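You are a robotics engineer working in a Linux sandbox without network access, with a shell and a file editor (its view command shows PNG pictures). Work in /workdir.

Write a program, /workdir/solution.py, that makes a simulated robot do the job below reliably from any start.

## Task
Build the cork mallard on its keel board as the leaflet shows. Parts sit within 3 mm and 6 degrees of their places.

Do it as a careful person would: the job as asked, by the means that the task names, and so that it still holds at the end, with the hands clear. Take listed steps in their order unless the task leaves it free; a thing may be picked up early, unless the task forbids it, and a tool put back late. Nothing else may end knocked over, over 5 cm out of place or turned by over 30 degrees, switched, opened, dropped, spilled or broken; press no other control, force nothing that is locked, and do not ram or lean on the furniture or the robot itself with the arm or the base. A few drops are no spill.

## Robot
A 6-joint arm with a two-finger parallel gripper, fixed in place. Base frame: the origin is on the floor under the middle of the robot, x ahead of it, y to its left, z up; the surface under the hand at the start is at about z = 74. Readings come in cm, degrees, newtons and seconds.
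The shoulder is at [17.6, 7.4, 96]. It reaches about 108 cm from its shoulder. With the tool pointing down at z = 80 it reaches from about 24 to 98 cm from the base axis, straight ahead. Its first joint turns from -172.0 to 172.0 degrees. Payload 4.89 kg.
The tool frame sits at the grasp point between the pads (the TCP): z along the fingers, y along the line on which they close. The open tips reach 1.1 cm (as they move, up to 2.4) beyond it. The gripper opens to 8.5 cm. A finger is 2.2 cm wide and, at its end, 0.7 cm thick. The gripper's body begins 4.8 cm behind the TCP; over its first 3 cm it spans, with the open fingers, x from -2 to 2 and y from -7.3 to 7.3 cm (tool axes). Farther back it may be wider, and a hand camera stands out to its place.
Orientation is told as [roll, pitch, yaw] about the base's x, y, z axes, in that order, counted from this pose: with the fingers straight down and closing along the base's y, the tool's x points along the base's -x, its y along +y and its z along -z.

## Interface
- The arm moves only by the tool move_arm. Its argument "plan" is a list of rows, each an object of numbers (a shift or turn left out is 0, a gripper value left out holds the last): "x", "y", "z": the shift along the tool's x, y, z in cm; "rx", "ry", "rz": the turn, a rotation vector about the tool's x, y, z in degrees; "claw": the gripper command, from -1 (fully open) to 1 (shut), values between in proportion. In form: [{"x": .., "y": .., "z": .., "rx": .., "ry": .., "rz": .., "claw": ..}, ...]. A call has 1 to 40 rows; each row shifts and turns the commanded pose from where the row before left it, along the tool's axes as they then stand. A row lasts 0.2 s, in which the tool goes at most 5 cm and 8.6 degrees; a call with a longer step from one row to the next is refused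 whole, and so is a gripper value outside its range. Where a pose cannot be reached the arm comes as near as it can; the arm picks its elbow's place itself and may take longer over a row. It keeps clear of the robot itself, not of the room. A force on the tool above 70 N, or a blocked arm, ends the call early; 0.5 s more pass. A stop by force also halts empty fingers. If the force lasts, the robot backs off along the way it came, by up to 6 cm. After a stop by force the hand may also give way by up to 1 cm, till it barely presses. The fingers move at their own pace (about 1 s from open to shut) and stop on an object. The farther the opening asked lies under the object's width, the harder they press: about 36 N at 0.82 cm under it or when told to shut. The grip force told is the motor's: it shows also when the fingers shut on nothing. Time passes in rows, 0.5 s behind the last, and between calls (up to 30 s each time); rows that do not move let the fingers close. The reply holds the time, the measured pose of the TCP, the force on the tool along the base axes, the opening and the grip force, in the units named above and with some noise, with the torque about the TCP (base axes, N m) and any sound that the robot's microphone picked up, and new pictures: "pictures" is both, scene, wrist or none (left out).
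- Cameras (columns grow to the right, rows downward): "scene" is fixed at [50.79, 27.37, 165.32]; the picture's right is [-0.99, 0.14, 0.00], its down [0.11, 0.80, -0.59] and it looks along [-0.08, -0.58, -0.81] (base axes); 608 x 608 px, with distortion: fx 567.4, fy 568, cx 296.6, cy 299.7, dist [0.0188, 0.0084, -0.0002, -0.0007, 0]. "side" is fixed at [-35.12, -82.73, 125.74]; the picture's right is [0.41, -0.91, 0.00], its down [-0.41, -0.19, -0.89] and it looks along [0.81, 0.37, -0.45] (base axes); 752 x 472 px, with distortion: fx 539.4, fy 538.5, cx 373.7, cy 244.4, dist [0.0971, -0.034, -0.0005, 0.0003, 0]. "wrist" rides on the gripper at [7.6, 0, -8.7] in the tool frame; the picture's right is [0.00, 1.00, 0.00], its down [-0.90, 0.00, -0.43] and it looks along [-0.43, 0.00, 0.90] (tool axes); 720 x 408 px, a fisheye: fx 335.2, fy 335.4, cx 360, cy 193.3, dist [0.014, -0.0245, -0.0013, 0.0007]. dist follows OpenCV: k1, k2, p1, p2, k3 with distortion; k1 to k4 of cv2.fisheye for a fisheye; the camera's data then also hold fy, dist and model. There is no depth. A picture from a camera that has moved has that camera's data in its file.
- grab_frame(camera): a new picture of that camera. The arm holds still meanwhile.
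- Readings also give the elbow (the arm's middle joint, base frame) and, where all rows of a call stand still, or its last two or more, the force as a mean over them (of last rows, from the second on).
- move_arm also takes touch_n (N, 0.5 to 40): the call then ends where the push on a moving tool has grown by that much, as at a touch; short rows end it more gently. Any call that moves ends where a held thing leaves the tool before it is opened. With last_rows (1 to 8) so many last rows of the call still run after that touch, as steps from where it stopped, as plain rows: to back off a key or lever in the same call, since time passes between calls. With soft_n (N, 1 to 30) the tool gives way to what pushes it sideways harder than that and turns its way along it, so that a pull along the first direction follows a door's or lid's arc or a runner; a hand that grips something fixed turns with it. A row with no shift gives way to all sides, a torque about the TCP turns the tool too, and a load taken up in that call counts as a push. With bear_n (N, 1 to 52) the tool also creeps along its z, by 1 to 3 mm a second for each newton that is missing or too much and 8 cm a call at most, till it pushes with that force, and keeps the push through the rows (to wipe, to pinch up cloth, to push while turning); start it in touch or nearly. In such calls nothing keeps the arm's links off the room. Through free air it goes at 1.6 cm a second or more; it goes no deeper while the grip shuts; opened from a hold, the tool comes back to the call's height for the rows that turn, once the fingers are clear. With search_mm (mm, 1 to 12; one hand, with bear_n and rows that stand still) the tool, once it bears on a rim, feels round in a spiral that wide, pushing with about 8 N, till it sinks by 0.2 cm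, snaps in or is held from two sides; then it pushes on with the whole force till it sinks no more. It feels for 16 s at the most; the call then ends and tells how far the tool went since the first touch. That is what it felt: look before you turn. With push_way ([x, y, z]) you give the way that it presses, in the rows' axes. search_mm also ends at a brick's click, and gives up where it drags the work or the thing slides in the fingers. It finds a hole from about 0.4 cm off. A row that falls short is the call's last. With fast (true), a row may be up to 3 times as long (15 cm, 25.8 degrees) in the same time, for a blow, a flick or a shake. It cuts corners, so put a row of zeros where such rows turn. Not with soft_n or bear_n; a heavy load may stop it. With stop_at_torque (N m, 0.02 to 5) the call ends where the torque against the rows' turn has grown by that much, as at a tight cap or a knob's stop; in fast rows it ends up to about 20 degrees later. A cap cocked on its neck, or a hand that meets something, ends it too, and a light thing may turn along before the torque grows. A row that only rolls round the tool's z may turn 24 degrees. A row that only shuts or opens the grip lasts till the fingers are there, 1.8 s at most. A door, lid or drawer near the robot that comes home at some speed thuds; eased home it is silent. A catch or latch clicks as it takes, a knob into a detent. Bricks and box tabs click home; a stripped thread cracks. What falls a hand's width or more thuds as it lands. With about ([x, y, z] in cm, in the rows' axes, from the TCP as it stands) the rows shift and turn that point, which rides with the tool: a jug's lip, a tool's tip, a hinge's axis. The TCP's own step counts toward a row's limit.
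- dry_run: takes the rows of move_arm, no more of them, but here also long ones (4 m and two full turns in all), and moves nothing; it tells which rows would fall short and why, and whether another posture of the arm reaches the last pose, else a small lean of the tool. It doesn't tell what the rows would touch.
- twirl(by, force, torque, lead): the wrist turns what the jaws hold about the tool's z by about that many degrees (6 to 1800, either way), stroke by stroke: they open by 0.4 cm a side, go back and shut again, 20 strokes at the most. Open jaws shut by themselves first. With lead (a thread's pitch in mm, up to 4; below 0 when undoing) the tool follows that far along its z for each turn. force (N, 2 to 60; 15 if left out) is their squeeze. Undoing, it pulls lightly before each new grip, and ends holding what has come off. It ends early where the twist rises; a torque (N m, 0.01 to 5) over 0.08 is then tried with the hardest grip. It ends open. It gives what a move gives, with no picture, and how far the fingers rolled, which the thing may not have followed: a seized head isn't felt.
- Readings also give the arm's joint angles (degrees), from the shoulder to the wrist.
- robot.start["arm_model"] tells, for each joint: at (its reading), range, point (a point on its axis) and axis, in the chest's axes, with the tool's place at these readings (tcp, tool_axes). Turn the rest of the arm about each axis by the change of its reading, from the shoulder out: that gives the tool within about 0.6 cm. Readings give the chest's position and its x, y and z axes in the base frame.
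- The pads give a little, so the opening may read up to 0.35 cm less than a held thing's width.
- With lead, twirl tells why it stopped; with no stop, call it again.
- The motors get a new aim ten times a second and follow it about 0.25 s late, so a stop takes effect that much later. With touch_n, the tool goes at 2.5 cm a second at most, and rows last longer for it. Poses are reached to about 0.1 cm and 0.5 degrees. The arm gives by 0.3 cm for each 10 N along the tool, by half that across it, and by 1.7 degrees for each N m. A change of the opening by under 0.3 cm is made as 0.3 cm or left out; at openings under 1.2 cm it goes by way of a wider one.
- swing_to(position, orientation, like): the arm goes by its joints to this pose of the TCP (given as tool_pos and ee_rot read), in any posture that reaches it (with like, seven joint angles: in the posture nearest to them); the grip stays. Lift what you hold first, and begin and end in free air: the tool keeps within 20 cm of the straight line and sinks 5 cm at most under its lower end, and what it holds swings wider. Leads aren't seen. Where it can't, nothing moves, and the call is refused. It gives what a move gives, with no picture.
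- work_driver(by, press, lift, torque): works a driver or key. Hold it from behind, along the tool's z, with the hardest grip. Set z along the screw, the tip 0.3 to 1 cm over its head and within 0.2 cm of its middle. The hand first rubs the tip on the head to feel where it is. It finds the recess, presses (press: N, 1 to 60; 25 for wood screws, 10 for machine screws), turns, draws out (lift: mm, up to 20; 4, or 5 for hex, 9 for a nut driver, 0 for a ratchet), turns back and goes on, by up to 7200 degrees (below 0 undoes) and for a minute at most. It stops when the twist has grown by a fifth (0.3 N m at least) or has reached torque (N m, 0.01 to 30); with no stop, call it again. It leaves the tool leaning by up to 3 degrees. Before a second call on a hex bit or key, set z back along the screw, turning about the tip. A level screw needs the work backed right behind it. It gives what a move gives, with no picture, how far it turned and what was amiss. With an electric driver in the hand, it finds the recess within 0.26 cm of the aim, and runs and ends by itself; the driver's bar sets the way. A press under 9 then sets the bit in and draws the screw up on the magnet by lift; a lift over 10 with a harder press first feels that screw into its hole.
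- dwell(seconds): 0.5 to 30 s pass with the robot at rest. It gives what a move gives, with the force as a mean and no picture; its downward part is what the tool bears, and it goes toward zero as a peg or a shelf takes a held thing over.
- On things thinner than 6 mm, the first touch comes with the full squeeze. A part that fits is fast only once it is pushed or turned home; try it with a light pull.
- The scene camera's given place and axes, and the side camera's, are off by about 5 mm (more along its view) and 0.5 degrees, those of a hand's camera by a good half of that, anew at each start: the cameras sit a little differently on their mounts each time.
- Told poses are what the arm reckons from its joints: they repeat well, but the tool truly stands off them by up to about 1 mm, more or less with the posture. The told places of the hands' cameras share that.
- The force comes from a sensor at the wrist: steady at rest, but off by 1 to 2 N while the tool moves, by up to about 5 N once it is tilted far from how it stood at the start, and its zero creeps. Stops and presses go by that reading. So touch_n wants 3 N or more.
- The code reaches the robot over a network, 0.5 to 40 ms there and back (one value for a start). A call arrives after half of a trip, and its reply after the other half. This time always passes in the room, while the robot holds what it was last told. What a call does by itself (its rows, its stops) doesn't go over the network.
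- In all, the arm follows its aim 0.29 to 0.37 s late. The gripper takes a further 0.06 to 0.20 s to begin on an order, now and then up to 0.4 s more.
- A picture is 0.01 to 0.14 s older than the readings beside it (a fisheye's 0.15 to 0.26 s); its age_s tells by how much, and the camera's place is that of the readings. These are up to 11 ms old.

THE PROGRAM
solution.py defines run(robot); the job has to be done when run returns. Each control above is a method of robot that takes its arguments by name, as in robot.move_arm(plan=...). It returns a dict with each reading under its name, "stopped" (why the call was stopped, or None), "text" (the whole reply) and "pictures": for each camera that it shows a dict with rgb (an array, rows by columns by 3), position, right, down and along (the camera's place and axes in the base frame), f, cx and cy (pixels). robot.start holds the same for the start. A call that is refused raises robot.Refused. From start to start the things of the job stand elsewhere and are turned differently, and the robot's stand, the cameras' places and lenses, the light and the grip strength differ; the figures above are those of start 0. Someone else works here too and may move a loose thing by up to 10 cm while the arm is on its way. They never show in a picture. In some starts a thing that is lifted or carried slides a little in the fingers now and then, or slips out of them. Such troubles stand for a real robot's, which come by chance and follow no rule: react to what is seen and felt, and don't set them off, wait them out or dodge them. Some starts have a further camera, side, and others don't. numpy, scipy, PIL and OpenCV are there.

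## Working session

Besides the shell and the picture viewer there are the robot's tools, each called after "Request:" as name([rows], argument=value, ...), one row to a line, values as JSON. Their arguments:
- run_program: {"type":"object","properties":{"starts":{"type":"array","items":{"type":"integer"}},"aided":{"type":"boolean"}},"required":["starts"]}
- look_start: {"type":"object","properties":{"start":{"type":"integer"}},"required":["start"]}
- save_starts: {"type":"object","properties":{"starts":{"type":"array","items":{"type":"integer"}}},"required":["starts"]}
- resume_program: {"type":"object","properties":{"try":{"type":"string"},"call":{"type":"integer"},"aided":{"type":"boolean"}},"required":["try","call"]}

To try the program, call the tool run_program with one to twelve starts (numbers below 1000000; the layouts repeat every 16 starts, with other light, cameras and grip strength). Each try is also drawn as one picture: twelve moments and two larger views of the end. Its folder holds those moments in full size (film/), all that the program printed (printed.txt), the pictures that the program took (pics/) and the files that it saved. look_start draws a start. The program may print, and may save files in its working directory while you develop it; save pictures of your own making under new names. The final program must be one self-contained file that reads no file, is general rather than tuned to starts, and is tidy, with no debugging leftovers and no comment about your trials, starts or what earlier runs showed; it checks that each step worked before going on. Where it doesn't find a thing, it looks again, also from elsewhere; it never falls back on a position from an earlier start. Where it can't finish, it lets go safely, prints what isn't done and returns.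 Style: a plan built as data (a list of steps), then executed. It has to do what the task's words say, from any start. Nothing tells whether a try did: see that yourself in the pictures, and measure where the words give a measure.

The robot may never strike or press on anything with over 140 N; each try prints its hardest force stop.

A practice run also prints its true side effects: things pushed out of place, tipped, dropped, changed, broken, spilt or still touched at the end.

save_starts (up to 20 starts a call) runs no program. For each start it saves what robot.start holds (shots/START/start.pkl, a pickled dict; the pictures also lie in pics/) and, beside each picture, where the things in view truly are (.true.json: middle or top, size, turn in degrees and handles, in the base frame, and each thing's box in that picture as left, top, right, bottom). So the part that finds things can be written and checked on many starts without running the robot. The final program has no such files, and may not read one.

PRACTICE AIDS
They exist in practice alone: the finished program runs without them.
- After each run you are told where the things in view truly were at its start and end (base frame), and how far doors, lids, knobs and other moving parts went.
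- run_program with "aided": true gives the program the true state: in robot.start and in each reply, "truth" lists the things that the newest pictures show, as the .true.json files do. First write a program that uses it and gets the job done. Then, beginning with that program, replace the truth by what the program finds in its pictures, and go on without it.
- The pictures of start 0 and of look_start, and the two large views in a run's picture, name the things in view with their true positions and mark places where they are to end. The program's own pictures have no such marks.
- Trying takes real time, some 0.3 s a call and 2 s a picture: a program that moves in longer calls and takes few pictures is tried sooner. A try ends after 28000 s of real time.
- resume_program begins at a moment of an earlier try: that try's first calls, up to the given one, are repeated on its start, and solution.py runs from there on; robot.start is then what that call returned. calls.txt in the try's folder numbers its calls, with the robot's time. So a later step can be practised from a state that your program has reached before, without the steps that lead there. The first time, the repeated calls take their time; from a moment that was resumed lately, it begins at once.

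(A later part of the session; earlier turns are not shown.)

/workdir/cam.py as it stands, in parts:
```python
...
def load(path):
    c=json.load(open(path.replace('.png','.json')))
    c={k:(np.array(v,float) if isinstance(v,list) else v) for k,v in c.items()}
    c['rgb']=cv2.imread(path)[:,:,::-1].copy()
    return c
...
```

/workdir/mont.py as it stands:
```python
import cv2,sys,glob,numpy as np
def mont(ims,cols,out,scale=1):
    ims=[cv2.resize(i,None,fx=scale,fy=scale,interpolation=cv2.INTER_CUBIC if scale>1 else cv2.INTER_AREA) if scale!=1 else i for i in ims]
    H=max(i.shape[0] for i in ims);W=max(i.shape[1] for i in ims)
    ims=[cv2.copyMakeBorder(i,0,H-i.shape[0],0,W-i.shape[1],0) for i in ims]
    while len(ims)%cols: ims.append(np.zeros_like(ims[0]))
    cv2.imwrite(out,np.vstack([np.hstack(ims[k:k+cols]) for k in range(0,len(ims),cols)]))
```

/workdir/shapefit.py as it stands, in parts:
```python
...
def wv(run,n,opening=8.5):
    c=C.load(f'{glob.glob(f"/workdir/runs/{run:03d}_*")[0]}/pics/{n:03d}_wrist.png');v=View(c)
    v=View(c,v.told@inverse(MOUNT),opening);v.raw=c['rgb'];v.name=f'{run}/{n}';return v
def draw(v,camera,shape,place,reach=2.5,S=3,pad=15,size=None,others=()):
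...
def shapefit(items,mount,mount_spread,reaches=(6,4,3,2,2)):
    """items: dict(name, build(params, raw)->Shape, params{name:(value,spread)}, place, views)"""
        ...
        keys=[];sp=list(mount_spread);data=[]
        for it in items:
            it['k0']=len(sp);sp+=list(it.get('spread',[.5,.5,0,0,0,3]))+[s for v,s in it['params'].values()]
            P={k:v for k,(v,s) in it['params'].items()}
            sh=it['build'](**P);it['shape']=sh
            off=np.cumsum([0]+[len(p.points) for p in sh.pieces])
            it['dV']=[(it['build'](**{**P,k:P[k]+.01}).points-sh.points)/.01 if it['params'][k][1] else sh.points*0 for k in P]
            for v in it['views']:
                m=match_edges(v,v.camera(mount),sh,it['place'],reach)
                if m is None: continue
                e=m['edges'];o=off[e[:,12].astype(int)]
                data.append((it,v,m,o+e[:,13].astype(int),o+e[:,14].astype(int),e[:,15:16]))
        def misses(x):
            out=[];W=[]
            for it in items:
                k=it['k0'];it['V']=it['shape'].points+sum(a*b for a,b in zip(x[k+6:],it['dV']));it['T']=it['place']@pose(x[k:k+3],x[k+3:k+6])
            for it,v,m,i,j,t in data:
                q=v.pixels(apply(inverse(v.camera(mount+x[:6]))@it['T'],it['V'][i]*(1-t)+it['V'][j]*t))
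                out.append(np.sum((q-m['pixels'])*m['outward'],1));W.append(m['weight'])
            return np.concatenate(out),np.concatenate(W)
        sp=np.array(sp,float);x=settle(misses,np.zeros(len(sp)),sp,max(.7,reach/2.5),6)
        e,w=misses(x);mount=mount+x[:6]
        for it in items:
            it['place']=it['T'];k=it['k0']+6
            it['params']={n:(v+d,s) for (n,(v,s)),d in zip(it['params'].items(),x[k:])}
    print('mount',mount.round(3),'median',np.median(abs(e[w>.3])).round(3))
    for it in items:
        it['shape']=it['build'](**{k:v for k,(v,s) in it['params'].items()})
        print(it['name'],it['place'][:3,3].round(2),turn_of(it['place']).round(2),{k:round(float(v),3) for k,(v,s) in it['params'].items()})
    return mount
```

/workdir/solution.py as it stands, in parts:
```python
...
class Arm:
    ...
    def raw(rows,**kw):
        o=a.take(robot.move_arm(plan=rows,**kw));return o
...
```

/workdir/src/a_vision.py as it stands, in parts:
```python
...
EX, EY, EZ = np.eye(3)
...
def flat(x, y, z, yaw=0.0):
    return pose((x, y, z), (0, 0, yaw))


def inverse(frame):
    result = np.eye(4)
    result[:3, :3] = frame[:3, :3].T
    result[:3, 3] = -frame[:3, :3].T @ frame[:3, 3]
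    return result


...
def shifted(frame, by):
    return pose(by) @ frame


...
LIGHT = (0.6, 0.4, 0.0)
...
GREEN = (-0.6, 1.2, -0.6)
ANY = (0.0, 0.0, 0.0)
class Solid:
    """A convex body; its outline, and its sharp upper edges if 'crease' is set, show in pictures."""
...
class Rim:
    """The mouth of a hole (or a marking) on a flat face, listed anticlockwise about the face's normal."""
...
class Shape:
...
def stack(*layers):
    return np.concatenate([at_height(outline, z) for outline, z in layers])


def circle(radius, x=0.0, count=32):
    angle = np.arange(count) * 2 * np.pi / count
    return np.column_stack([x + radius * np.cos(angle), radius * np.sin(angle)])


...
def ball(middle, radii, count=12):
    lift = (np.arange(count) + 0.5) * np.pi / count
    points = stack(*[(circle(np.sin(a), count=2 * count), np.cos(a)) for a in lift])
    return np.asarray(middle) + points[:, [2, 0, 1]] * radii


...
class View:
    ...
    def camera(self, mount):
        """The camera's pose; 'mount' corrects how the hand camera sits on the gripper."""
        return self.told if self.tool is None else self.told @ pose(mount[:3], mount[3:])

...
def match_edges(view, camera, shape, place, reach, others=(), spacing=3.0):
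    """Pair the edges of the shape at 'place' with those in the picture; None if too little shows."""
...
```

View /workdir/v/a.png

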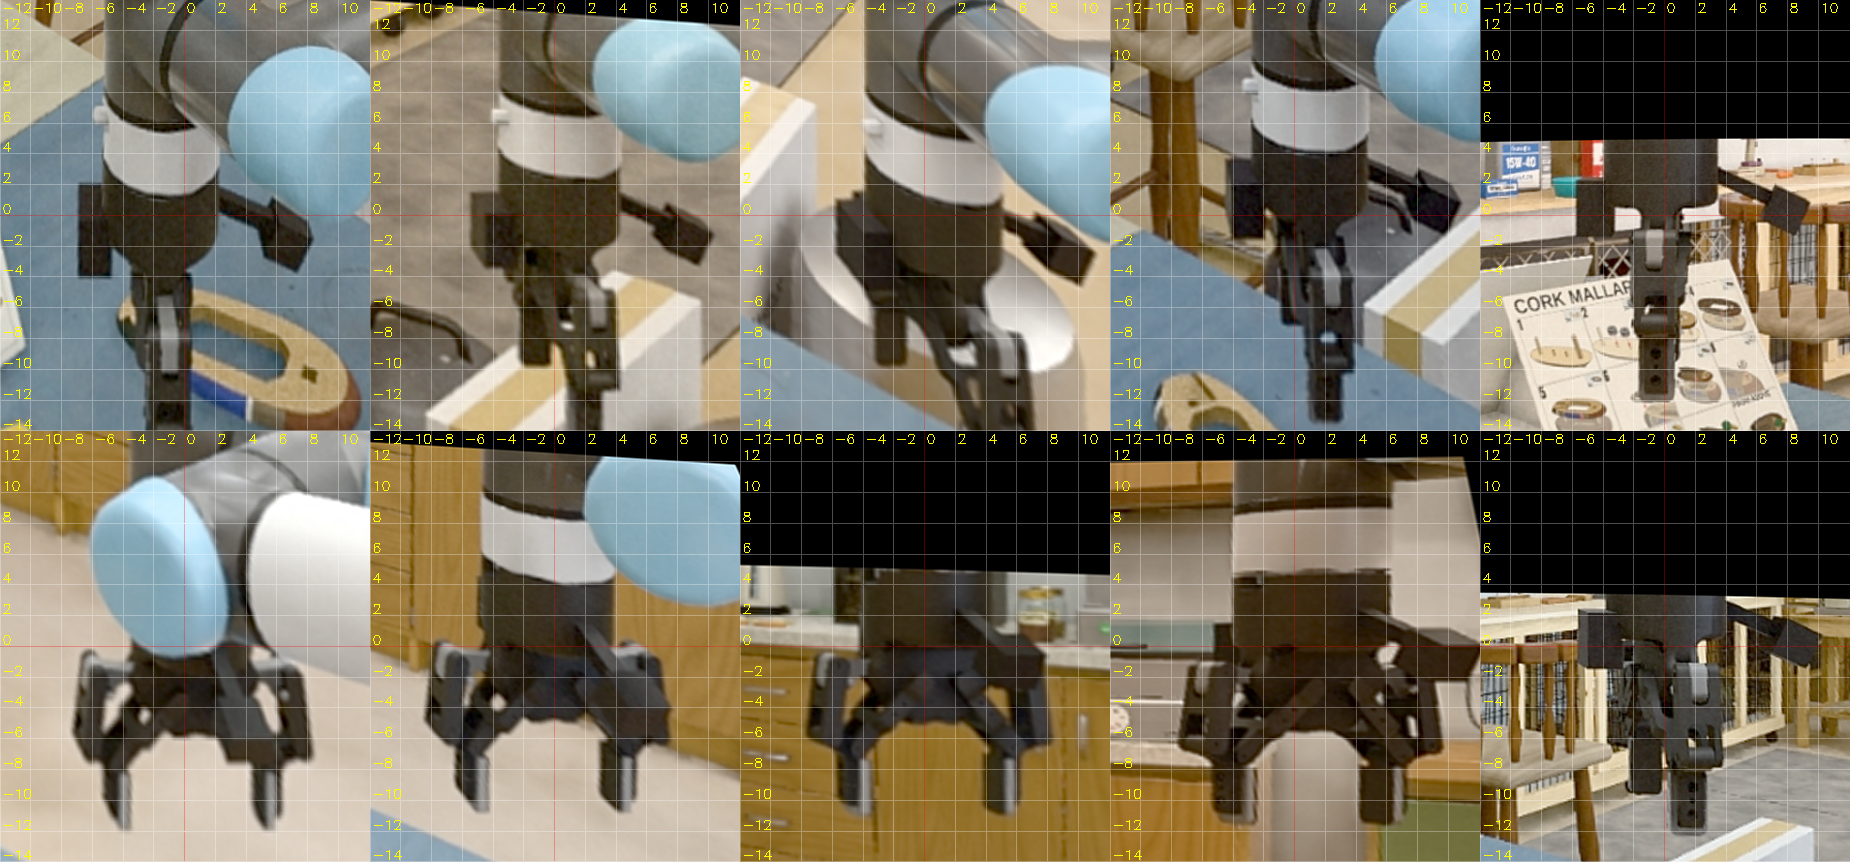

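```bash
cd /workdir; python3 - <<'E'
import re
s=open('shapefit.py').read()
s=s.replace("data.append((it,v,m,","data.append((it,v,m,len(sp),").replace("e[:,15:16]))","e[:,15:16]));sp+=[it.get('jit',0)]*3")
s=s.replace("m=match_edges(v,v.camera(mount),sh,it['place'],reach)","m=match_edges(v,shifted(v.camera(mount),it.setdefault('J',{}).setdefault(v.name,np.zeros(3))),sh,it['place'],reach)")
s=s.replace("for it,v,m,i,j,t in data:","for it,v,m,kk,i,j,t in data:").replace("inverse(v.camera(mount+x[:6]))","inverse(shifted(v.camera(mount+x[:6]),it['J'][v.name]+x[kk:kk+3]))")
s=s.replace("        e,w=misses(x);mount","        e,w=misses(x)\n        for it,v,m,kk,i,j,t in data: it['J'][v.name]=it['J'][v.name]+x[kk:kk+3]\n        mount")
open('shapefit.py','w').write(s)
E
cat > m3.py <<'E'
from shapefit import *
S=.3
def pp(**k): return {a:(b if isinstance(b,tuple) else (b,S)) for a,b in k.items()}
def head(r0,r1,hn,cx,cz,a,b,c,fx,sw,sh,sz,ex,ey,ez,er,tone=ANY):
    e=ball((cx,0,cz),(a,b,c),16); 
    ang=np.arange(32)*2*np.pi/32;k=np.sqrt(1-((fx-cx)/a)**2)
    m=ball((0,0,0),(1,1,1),16)[:,0]>.84
    e[m]=np.tile(np.column_stack([np.full(32,fx),b*k*np.cos(ang),cz+c*k*np.sin(ang)]),(m.sum()//32,1))
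    return Shape(Solid(e,tone),Solid(stack((circle(r0),0),(circle(r1),hn)),tone,keep=lambda p:p[:,2]<2.5),
       Solid(ball((ex,ey,ez),(er,er,er),5),(0.3,-1.2,0)),Solid(ball((ex,-ey,ez),(er,er,er),5),(0.3,-1.2,0)),
       Rim([(fx,-sw,sz-sh),(fx,sw,sz-sh),(fx,sw,sz+sh),(fx,-sw,sz+sh)],(0,1.5,0),(0,1.5,0),EX))
def bill(w,h,x1,w1,h1,x2,w2,h2,x3,w3,h3,tw,th,tz,tl,c,z0,e):
    body=[(x,s*(ww-cc),z) for x,ww,hh in ((0,w,h),(x1,w1,h1),(x2,w2,h2),(x3,w3,h3)) for s in (-1,1) for z,cc in ((z0,e),(z0+e,0),(hh-e,0),(hh,e))]
    ten=[(x,s*(tw-cc),tz+u*(th-cc)) for x,cc in ((0,0),(-tl+c,0),(-tl,c)) for s in (-1,1) for u in (-1,1)]
    return Shape(Solid(body,(1,0,-.4)),Solid(ten,(1,0,-.4),LIGHT,keep=lambda p:p[:,0]<-.01))
A=lambda c,yaw,x:flat(c[0],c[1],74,yaw)@flat(x,0,0)
hp=lambda:pp(r0=1.65,r1=1.5,hn=(3,0),cx=.9,cz=3.85,a=2.95,b=1.95,c=1.95,fx=3.45,sw=.63,sh=.43,sz=3.45,ex=1.95,ey=1.75,ez=4.3,er=.25)
hv=[wv(3,n) for n in (14,19,100,104,108)]+[wv(4,n) for n in (69,71,72,76,80)]
items=[
 dict(name='head',jit=.02,build=lambda **k:head(**k,tone=(-.3,0,-1)),params=hp(),place=A((68.6,-50.9),54,-.7),views=hv),
 dict(name='bill',jit=.02,build=bill,params=pp(w=1.05,h=1.8,x1=(2,0),w1=1.03,h1=1.05,x2=3.3,w2=.95,h2=.6,x3=3.95,w3=.45,h3=.4,tw=.6,th=.4,tz=.9,tl=1.45,c=(.1,.02),z0=0,e=(.08,.01)),place=A((55.85,-62.75),-140,-1.3),views=[wv(3,n) for n in (88,91,95,19)]+[wv(4,n) for n in (86,87,91,59)]),
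 dict(name='head',jit=.02,build=lambda **k:head(**k,tone=GREEN),params=hp(),place=A((68.6,-50.9),54,-.7),views=hv),
]
mount=np.load('mount0.npy')
mount=shapefit(items,mount,[.0001]*6,(8,6,4,3,2,2))
mont([draw(v,shifted(v.camera(mount),it['J'][v.name]),it['shape'],it['place'],size=310) for it in items[:2] for v in it['views'][-6:]][:24],6,'v/a.png')
v=hv[7];print(v.raw[150,310:322].tolist()); print(v.raw[190,313:330].tolist())
E
time python3 m3.py
```

```text
mount [-0.038 -0.181  0.766  0.004  0.16   0.061] median 0.25
head [ 68.22 -51.49  74.  ] [ 0.    0.   54.46] {'r0': 1.848, 'r1': 1.7, 'hn': 3.0, 'cx': 0.838, 'cz': 3.826, 'a': 2.992, 'b': 2.032, 'c': 2.195, 'fx': 3.416, 'sw': 0.631, 'sh': 0.419, 'sz': 3.441, 'ex': 1.927, 'ey': 1.723, 'ez': 4.489, 'er': 0.272}
bill [ 56.75 -61.96  74.  ] [  -0.    -0.  -139.7] {'w': 1.006, 'h': 1.815, 'x1': 2.0, 'w1': 1.06, 'h1': 1.091, 'x2': 3.366, 'w2': 0.991, 'h2': 0.646, 'x3': 3.932, 'w3': 0.514, 'h3': 0.469, 'tw': 0.602, 'th': 0.382, 'tz': 0.876, 'tl': 1.508, 'c': 0.122, 'z0': 0.12, 'e': 0.076}
head [ 68.21 -51.49  74.  ] [ 0.   0.  54.3] {'r0': 1.832, 'r1': 1.662, 'hn': 3.0, 'cx': 0.861, 'cz': 3.835, 'a': 2.973, 'b': 2.008, 'c': 2.176, 'fx': 3.421, 'sw': 0.636, 'sh': 0.419, 'sz': 3.42, 'ex': 1.933, 'ey': 1.72, 'ez': 4.476, 'er': 0.275}
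[[92, 116, 130], [93, 115, 129], [92, 115, 128], [91, 113, 127], [91, 114, 126], [90, 113, 127], [88, 112, 126], [87, 111, 124], [86, 109, 121], [84, 107, 120], [84, 107, 120], [84, 106, 120]]
[[74, 100, 112], [72, 97, 110], [74, 96, 110], [73, 95, 110], [72, 94, 108], [72, 93, 106], [68, 91, 104], [66, 89, 103], [64, 88, 100], [61, 88, 98], [59, 90, 93], [42, 82, 71], [30, 79, 57], [26, 82, 51], [25, 85, 51], [25, 85, 50], [27, 88, 53]]
real	0m3.897s
user	0m4.544s
sys	0m0.135s
```

View /workdir/v/a.png

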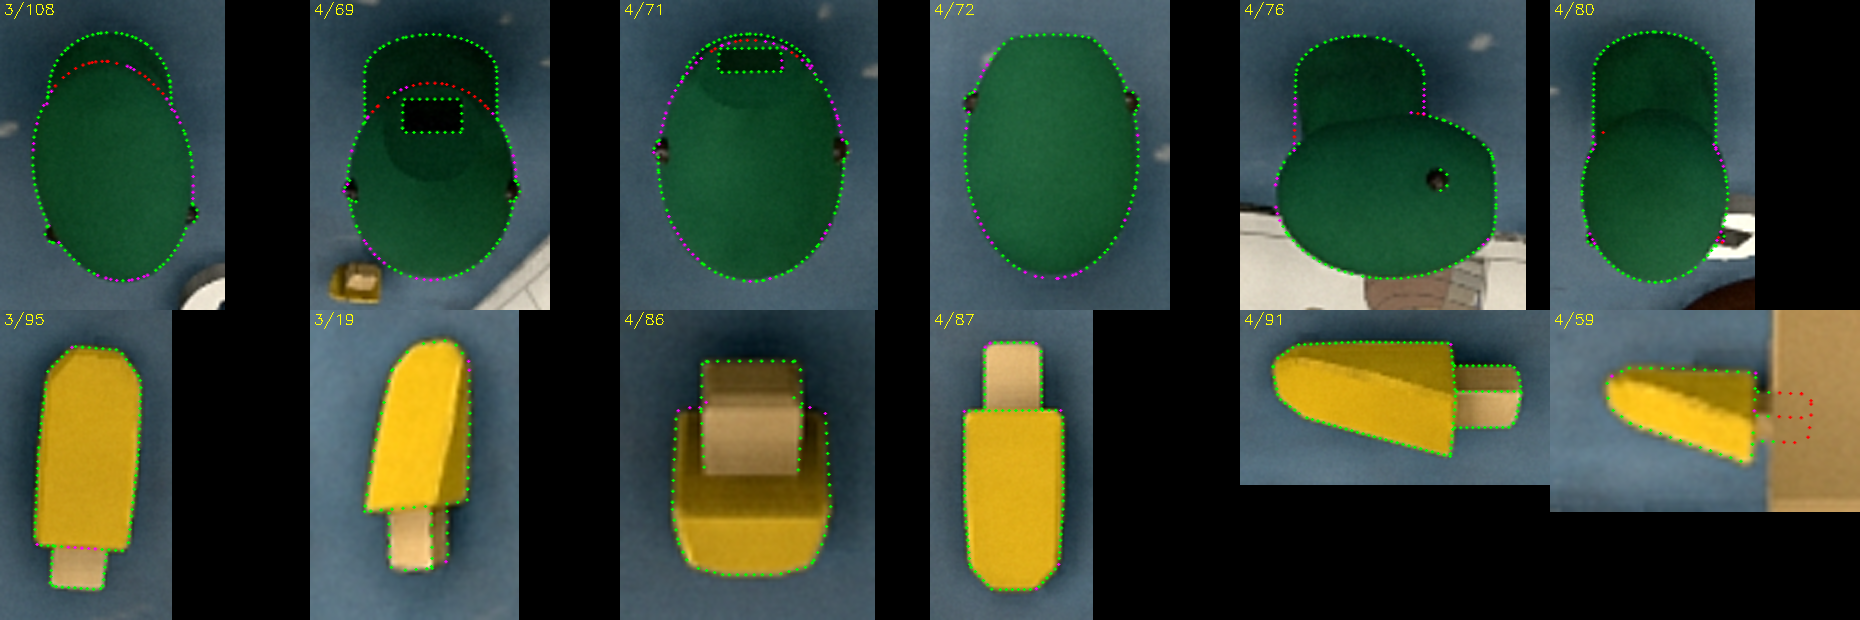

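```bash
cd /workdir && ls -la . src runs shots/0 shots/0/pics && cat src/a_vision.py
```

```text
.:
total 76
drwxr-xr-x  8 agent agent 4096 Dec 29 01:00 .
drwxr-xr-x 22 root  root  4096 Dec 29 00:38 ..
-rw-r--r--  1 agent agent 2247 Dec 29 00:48 ba.py
-rw-r--r--  1 agent agent 2064 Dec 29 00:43 cam.py
-rw-r--r--  1 agent agent 1314 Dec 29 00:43 lib0.py
-rw-r--r--  1 agent agent 2315 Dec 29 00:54 m1.py
-rw-r--r--  1 agent agent 3826 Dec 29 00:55 m2.py
-rw-r--r--  1 agent agent 2246 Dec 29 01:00 m3.py
-rw-r--r--  1 agent agent 1094 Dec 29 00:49 meas.py
-rw-r--r--  1 agent agent  497 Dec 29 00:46 mont.py
-rw-r--r--  1 agent agent  176 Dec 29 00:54 mount0.npy
drwxr-xr-x  2 agent agent 4096 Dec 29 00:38 pics
drwxr-xr-x  6 agent agent 4096 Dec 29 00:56 runs
-rw-r--r--  1 agent agent 3605 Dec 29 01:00 shapefit.py
drwxr-xr-x 18 agent agent 4096 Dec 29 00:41 shots
-rw-r--r--  1 agent agent 2357 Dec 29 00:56 solution.py
drwxr-xr-x  2 agent agent 4096 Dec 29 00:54 src
drwxr-xr-x  3 agent agent 4096 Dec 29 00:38 start0
drwxr-xr-x  2 agent agent 4096 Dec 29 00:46 v

runs:
total 24
drwxr-xr-x 6 agent agent 4096 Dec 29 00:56 .
drwxr-xr-x 8 agent agent 4096 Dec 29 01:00 ..
drwxr-xr-x 3 agent agent 4096 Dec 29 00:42 002_start4
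drwxr-xr-x 4 agent agent 4096 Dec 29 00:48 003_start0
drwxr-xr-x 4 agent agent 4096 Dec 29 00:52 004_start0
drwxr-xr-x 4 agent agent 4096 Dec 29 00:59 005_start0

shots/0:
total 3000
drwxr-xr-x  3 agent agent    4096 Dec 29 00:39 .
drwxr-xr-x 18 agent agent    4096 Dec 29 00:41 ..
drwxr-xr-x  2 agent agent    4096 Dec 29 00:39 pics
-rw-r--r--  1 agent agent 3058470 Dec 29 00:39 start.pkl

shots/0/pics:
total 1476
drwxr-xr-x 2 agent agent   4096 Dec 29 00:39 .
drwxr-xr-x 3 agent agent   4096 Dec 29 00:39 ..
-rw-r--r-- 1 agent agent    275 Jan  1  1970 000_scene.json
-rw-r--r-- 1 agent agent 563561 Jan  1  1970 000_scene.png
-rw-r--r-- 1 agent agent   1838 Jan  1  1970 000_scene.true.json
-rw-r--r-- 1 agent agent    276 Jan  1  1970 000_side.json
-rw-r--r-- 1 agent agent 449556 Jan  1  1970 000_side.png
-rw-r--r-- 1 agent agent   1839 Jan  1  1970 000_side.true.json
-rw-r--r-- 1 agent agent    271 Jan  1  1970 000_wrist.json
-rw-r--r-- 1 agent agent 459465 Jan  1  1970 000_wrist.png
-rw-r--r-- 1 agent agent   1834 Jan  1  1970 000_wrist.true.json

src:
total 24
drwxr-xr-x 2 agent agent  4096 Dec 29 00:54 .
drwxr-xr-x 8 agent agent  4096 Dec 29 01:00 ..
-rw-r--r-- 1 agent agent 14717 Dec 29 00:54 a_vision.py
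import itertools

import cv2
import numpy as np
from scipy.spatial import ConvexHull
from scipy.spatial.transform import Rotation

# ---------------------------------------------------------------- poses (4 x 4, cm, degrees)

EX, EY, EZ = np.eye(3)


def pose(at=(0, 0, 0), turn=(0, 0, 0)):
    """A pose from a position and a rotation vector."""
    result = np.eye(4)
    result[:3, :3] = Rotation.from_rotvec(turn, degrees=True).as_matrix()
    result[:3, 3] = at
    return result


def flat(x, y, z, yaw=0.0):
    return pose((x, y, z), (0, 0, yaw))


def inverse(frame):
    result = np.eye(4)
    result[:3, :3] = frame[:3, :3].T
    result[:3, 3] = -frame[:3, :3].T @ frame[:3, 3]
    return result


def apply(frame, points):
    return np.asarray(points, float) @ frame[:3, :3].T + frame[:3, 3]


def shifted(frame, by):
    return pose(by) @ frame


def turn_of(frame):
    return Rotation.from_matrix(frame[:3, :3]).as_rotvec(degrees=True)


def yaw_of(frame):
    return np.degrees(np.arctan2(frame[1, 0], frame[0, 0]))


def wrap(angle, period=360.0):
    return (angle + period / 2) % period - period / 2


def unit(vectors):
    vectors = np.asarray(vectors, float)
    return vectors / np.maximum(np.linalg.norm(vectors, axis=-1, keepdims=True), 1e-12)


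def norm(vector):
    return float(np.linalg.norm(vector))


# ---------------------------------------------------------------- shapes

# How the colour changes across an edge: this mix of red, green and blue falls going outward.
LIGHT = (0.6, 0.4, 0.0)
SHADE = (-0.5, -0.5, 0.0)
WARM = (0.9, 0.0, -0.9)
GREEN = (-0.6, 1.2, -0.6)
ANY = (0.0, 0.0, 0.0)


class Solid:
    """A convex body; its outline, and its sharp upper edges if 'crease' is set, show in pictures."""

    def __init__(self, points, outline=None, crease=None, keep=None):
        self.points = np.asarray(points, float)
        hull = ConvexHull(self.points)
        self.planes = np.unique(hull.equations.round(5), axis=0)
        face, corner = np.nonzero(hull.neighbors > np.arange(len(hull.neighbors))[:, None])
        ends = np.stack([hull.simplices[face, (corner + k) % 3] for k in (1, 2)], 1)
        normals = np.stack([hull.equations[face, :3], hull.equations[hull.neighbors[face, corner], :3]], 1)
        normals = np.where(normals[:, :1, 2:] >= normals[:, 1:, 2:], normals, normals[:, ::-1])
        used = np.sum(normals[:, 0] * normals[:, 1], 1) < 0.99999
        if keep:
            used &= keep(self.points[ends].mean(1))
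        self.ends, self.normals = ends[used], normals[used]
        self.outline, self.crease = outline, crease

    def covers(self, eye, points):
        """Which of the points lie behind this body, seen from the eye."""
        height = self.planes[:, :3] @ eye + self.planes[:, 3] + 0.01
        rate = (points - eye) @ self.planes[:, :3].T
        share = -height / np.where(np.abs(rate) < 1e-9, 1e-9, rate)
        enter = np.where(rate < 0, share, 0).max(1)
        leave = np.where(rate >= 0, share, 1).min(1)
        return enter < np.minimum(leave, 1)


class Rim:
    """The mouth of a hole (or a marking) on a flat face, listed anticlockwise about the face's normal."""

    def __init__(self, points, outline=LIGHT, crease=LIGHT, face=EZ, closed=True):
        self.points = np.asarray(points, float)
        index = np.arange(len(self.points) - (not closed))
        self.ends = np.stack([index, (index + 1) % len(self.points)], 1)
        walls = unit(np.cross(face, self.points[self.ends[:, 1]] - self.points[self.ends[:, 0]]))
        self.normals = np.stack([np.broadcast_to(face, walls.shape), walls], 1)
        self.outline, self.crease = outline, crease


class Shape:
    def __init__(self, *pieces):
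        self.pieces = pieces
        self.solids = [piece for piece in pieces if isinstance(piece, Solid)]
        self.points = np.concatenate([piece.points for piece in pieces])
        self.low, self.high = self.points.min(0), self.points.max(0)
        self.middle = (self.low + self.high) / 2

    def edges(self, eye, spacing):
        """Points on the edges that show from the eye: place, direction, way out, tone and piece."""
        found = []
        for number, piece in enumerate(self.pieces):
            first, last = piece.points[piece.ends[:, 0]], piece.points[piece.ends[:, 1]]
            sight = unit(eye - (first + last) / 2)
            facing = np.sum(piece.normals * sight[:, None], 2)
            shows = facing > 0
            outline = shows[:, 0] & ~shows[:, 1] if isinstance(piece, Rim) else shows[:, 0] != shows[:, 1]
            sharp = np.sum(piece.normals[:, 0] * piece.normals[:, 1], 1) < 0.6
            crease = shows.all(1) & sharp & (facing[:, 1] > 0.03)
            for chosen, tone in ((outline, piece.outline), (crease, piece.crease)):
                index = np.nonzero(chosen)[0]
                if tone is None or not len(index):
                    continue
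                run = last[index] - first[index]
                length = np.linalg.norm(np.cross(run, sight[index]), axis=1) / spacing
                total = np.cumsum(length)
                marks = np.arange(0.5, total[-1])
                which = np.searchsorted(total, marks)
                share = 1 - (total[which] - marks) / length[which]
                index, run = index[which], run[which]
                place = first[index] + share[:, None] * run
                upper, lower = piece.normals[index, 0], piece.normals[index, 1]
                across = unit(np.cross(run, sight[index]))
                out = upper + lower if chosen is outline else lower - upper
                across *= np.sign(np.sum(across * out, 1))[:, None]
                seen = np.ones(len(place), bool)
                for solid in self.solids:
                    if solid is not piece and not (isinstance(piece, Rim) and solid is self.solids[0]):
                        seen &= ~solid.covers(eye, place + 0.06 * across)
                found.append(np.column_stack([place, unit(run), across, np.tile(tone, (len(place), 1)),
                                              np.full(len(place), number), piece.ends[index], share])[seen])
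        return np.concatenate(found) if found else np.zeros((0, 16))


def at_height(outline, z):
    return np.column_stack([outline, np.full(len(outline), z)])


def stack(*layers):
    return np.concatenate([at_height(outline, z) for outline, z in layers])


def circle(radius, x=0.0, count=32):
    angle = np.arange(count) * 2 * np.pi / count
    return np.column_stack([x + radius * np.cos(angle), radius * np.sin(angle)])


def oblong(half_x, half_y, x=0.0, corner=0.0):
    if not corner:
        return np.array([(half_x, -half_y), (half_x, half_y), (-half_x, half_y), (-half_x, -half_y)]) + (x, 0)
    half = np.array([(half_x - corner, -half_y), (half_x, corner - half_y),
                     (half_x, half_y - corner), (half_x - corner, half_y)])
    return np.concatenate([half, -half]) + (x, 0)


def egg(x, half_length, half_width, taper, power, count=64):
    angle = (np.arange(count) + 0.5) * 2 * np.pi / count
    along, across = (np.sign(wave) * np.abs(wave) ** (2 / power) for wave in (np.cos(angle), np.sin(angle)))
    return np.column_stack([x + half_length * along, half_width * across * (1 + taper * along)])


def ball(middle, radii, count=12):
    lift = (np.arange(count) + 0.5) * np.pi / count
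    points = stack(*[(circle(np.sin(a), count=2 * count), np.cos(a)) for a in lift])
    return np.asarray(middle) + points[:, [2, 0, 1]] * radii


def block(low, high):
    return np.array(list(itertools.product(*zip(low, high))), float)


def tip_reach(opening):
    """How far the fingertips stand beyond the TCP; they swing on 5.7 cm links."""
    return 5.7 * np.sqrt(1 - (opening / 11.4 - 0.104) ** 2) - 3.27


def hand_blocks(opening):
    """The fingers and the gripper's body as boxes (low and high corners) in the tool frame."""
    tip, half = tip_reach(opening), opening / 2
    blocks = [((-2.0, -7.3, -8.0), (2.0, 7.3, -4.8))]
    for side in (-1, 1):
        for depth, inner, outer, top, bottom in ((1.1, half, half + 0.8, tip - 3.9, tip),
                                                 (0.8, half, half + 1.5, tip - 3.9, tip - 1.9),
                                                 (1.9, half + 0.2, half + 3.2, -4.8, tip - 3.7)):
            near, far = sorted((side * inner, side * outer))
            blocks.append(((-depth, near, top), (depth, far, bottom)))
    return blocks


# ---------------------------------------------------------------- pictures

class View:
    """One picture with its lens and the told place of its camera."""

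    def __init__(self, picture, tool=None, opening=None):
        self.rgb = cv2.GaussianBlur(np.asarray(picture["rgb"], np.float32), (0, 0), 0.6)
        self.focal = np.array([picture["f"], picture.get("fy", picture["f"])], float)
        self.centre = np.array([picture["cx"], picture["cy"]], float)
        self.dist = np.append(np.asarray(picture.get("dist", ()), float), np.zeros(5))[:5]
        self.fisheye = picture.get("model") == "fisheye"
        self.told = pose(picture["position"])
        axes = np.column_stack([picture["right"], picture["down"], picture["along"]])
        self.told[:3, :3] = Rotation.from_matrix(axes).as_matrix()
        self.tool = tool
        self.hand = [] if tool is None else [Solid(block(np.subtract(low, 0.12), np.add(high, 0.12)))
                                             for low, high in hand_blocks(opening)]

    def camera(self, mount):
        """The camera's pose; 'mount' corrects how the hand camera sits on the gripper."""
        return self.told if self.tool is None else self.told @ pose(mount[:3], mount[3:])

    def pixels(self, points):
        """Where points, given in the camera's frame, show."""
        k = self.dist
        if self.fisheye:
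            radius = np.maximum(np.hypot(points[..., :1], points[..., 1:2]), 1e-9)
            angle = np.arctan2(radius, points[..., 2:])
            bent = angle * np.polyval([k[3], k[2], k[1], k[0], 1], angle ** 2)
            return points[..., :2] * bent / radius * self.focal + self.centre
        depth = np.maximum(points[..., 2], 1e-3)
        x, y = (np.clip(points[..., axis] / depth, -1.2, 1.2) for axis in (0, 1))
        square = x * x + y * y
        gain = np.polyval([k[4], k[1], k[0], 1], square)
        return np.stack([x * gain + 2 * k[2] * x * y + k[3] * (square + 2 * x * x),
                         y * gain + 2 * k[3] * x * y + k[2] * (square + 2 * y * y)], -1) * self.focal + self.centre

    def inside(self, pixels, margin=2):
        height, width = self.rgb.shape[:2]
        within = ((pixels > margin) & (pixels < (width - 1 - margin, height - 1 - margin))).all(-1)
        if self.fisheye:
            within &= np.linalg.norm(pixels - self.centre, axis=-1) < width / 2 - 8 - margin
        return within

    def colours(self, pixels):
        grid = pixels.reshape(len(pixels), -1, 2).astype(np.float32)
        values = cv2.remap(self.rgb, grid[..., 0], grid[..., 1], cv2.INTER_LINEAR, borderMode=cv2.BORDER_REPLICATE)
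        return values.reshape(pixels.shape[:-1] + (3,))

    def behind_hand(self, eye, points):
        hidden = np.zeros(len(points), bool)
        for solid in self.hand:
            hidden |= solid.covers(apply(inverse(self.tool), eye), apply(inverse(self.tool), points))
        return hidden

    def find_edges(self, pixels, outward, tones, reach):
        """Along each outward direction, the distance (pixels) to the likeliest edge, and its contrast."""
        steps = np.arange(-np.ceil(2 * reach) - 3, np.ceil(2 * reach) + 4) / 2
        sideways = outward[:, ::-1] * (1, -1)
        line = pixels[:, None] + steps[None, :, None] * outward[:, None]
        profile = sum(self.colours(line + shift * sideways[:, None]) for shift in (-1.0, 0.0, 1.0)) / 3
        fall = profile[:, :-4] + profile[:, 1:-3] - profile[:, 3:-1] - profile[:, 4:]
        contrast = np.where(tones.any(1)[:, None], np.sum(fall * tones[:, None], 2),
                            0.6 * np.linalg.norm(fall, axis=2)) / 2
        before, middle, after = contrast[:, :-2], contrast[:, 1:-1], contrast[:, 2:]
        steps = steps[3:-3]
        merit = np.sqrt(np.maximum(middle, 0)) * np.exp(-0.7 * (steps / reach) ** 2)
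        merit *= (middle >= before) & (middle > after)
        rows, best = np.arange(len(pixels)), merit.argmax(1)
        before, middle, after = before[rows, best], middle[rows, best], after[rows, best]
        fine = 0.25 * (before - after) / np.minimum(before - 2 * middle + after, -1e-6)
        return steps[best] + np.clip(fine, -0.25, 0.25), np.where(merit[rows, best] > 0, middle, 0)


def match_edges(view, camera, shape, place, reach, others=(), spacing=3.0):
    """Pair the edges of the shape at 'place' with those in the picture; None if too little shows."""
    to_camera = inverse(camera) @ place
    eye = inverse(to_camera)[:3, 3]
    edges = shape.edges(eye, spacing * norm(eye - shape.middle) / view.focal[0])
    pixels = view.pixels(apply(to_camera, edges[:, :3]))
    points = apply(place, edges[:, :3])
    seen = view.inside(pixels) & ~view.behind_hand(camera[:3, 3], points)
    for other, other_place in others:
        back = inverse(other_place)
        for solid in other.solids:
            seen &= ~solid.covers(apply(back, camera[:3, 3]), apply(back, points))
    if seen.sum() < 8:
        return None
    edges, pixels = edges[seen], pixels[seen]
    along, across = (view.pixels(apply(to_camera, edges[:, :3] + 0.01 * edges[:, k:k + 3])) - pixels for k in (3, 6))
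    outward = unit(along[:, ::-1] * (1, -1))
    outward *= np.sign(np.sum(outward * across, 1))[:, None]
    offset, contrast = view.find_edges(pixels, outward, edges[:, 9:12], reach)
    return {"edges": edges, "outward": outward, "offset": offset, "pixels": pixels + offset[:, None] * outward,
            "weight": np.clip((contrast - 2.0) / 10.0, 0, 1)}


def settle(misses, values, spread, scale, rounds=3):
    """Robust Gauss-Newton steps; 'spread' is how far each value is expected to lie from zero."""
    free = np.nonzero(spread > 0)[0]
    values = np.array(values, float)
    miss, weight = misses(values)
    slopes = np.column_stack([(misses(values + 0.01 * np.eye(len(values))[k])[0] - miss) / 0.01 for k in free])
    prior = 1 / spread[free] ** 2
    for _ in range(rounds):
        trust = weight / (1 + (miss / scale) ** 2) ** 2 / max(1.0, scale) ** 2
        stiffness = slopes.T @ (trust[:, None] * slopes) + np.diag(prior)
        step = -np.linalg.solve(stiffness, slopes.T @ (trust * miss) + prior * values[free])
        values[free] += step
        miss = miss + slopes @ step
    return values
```

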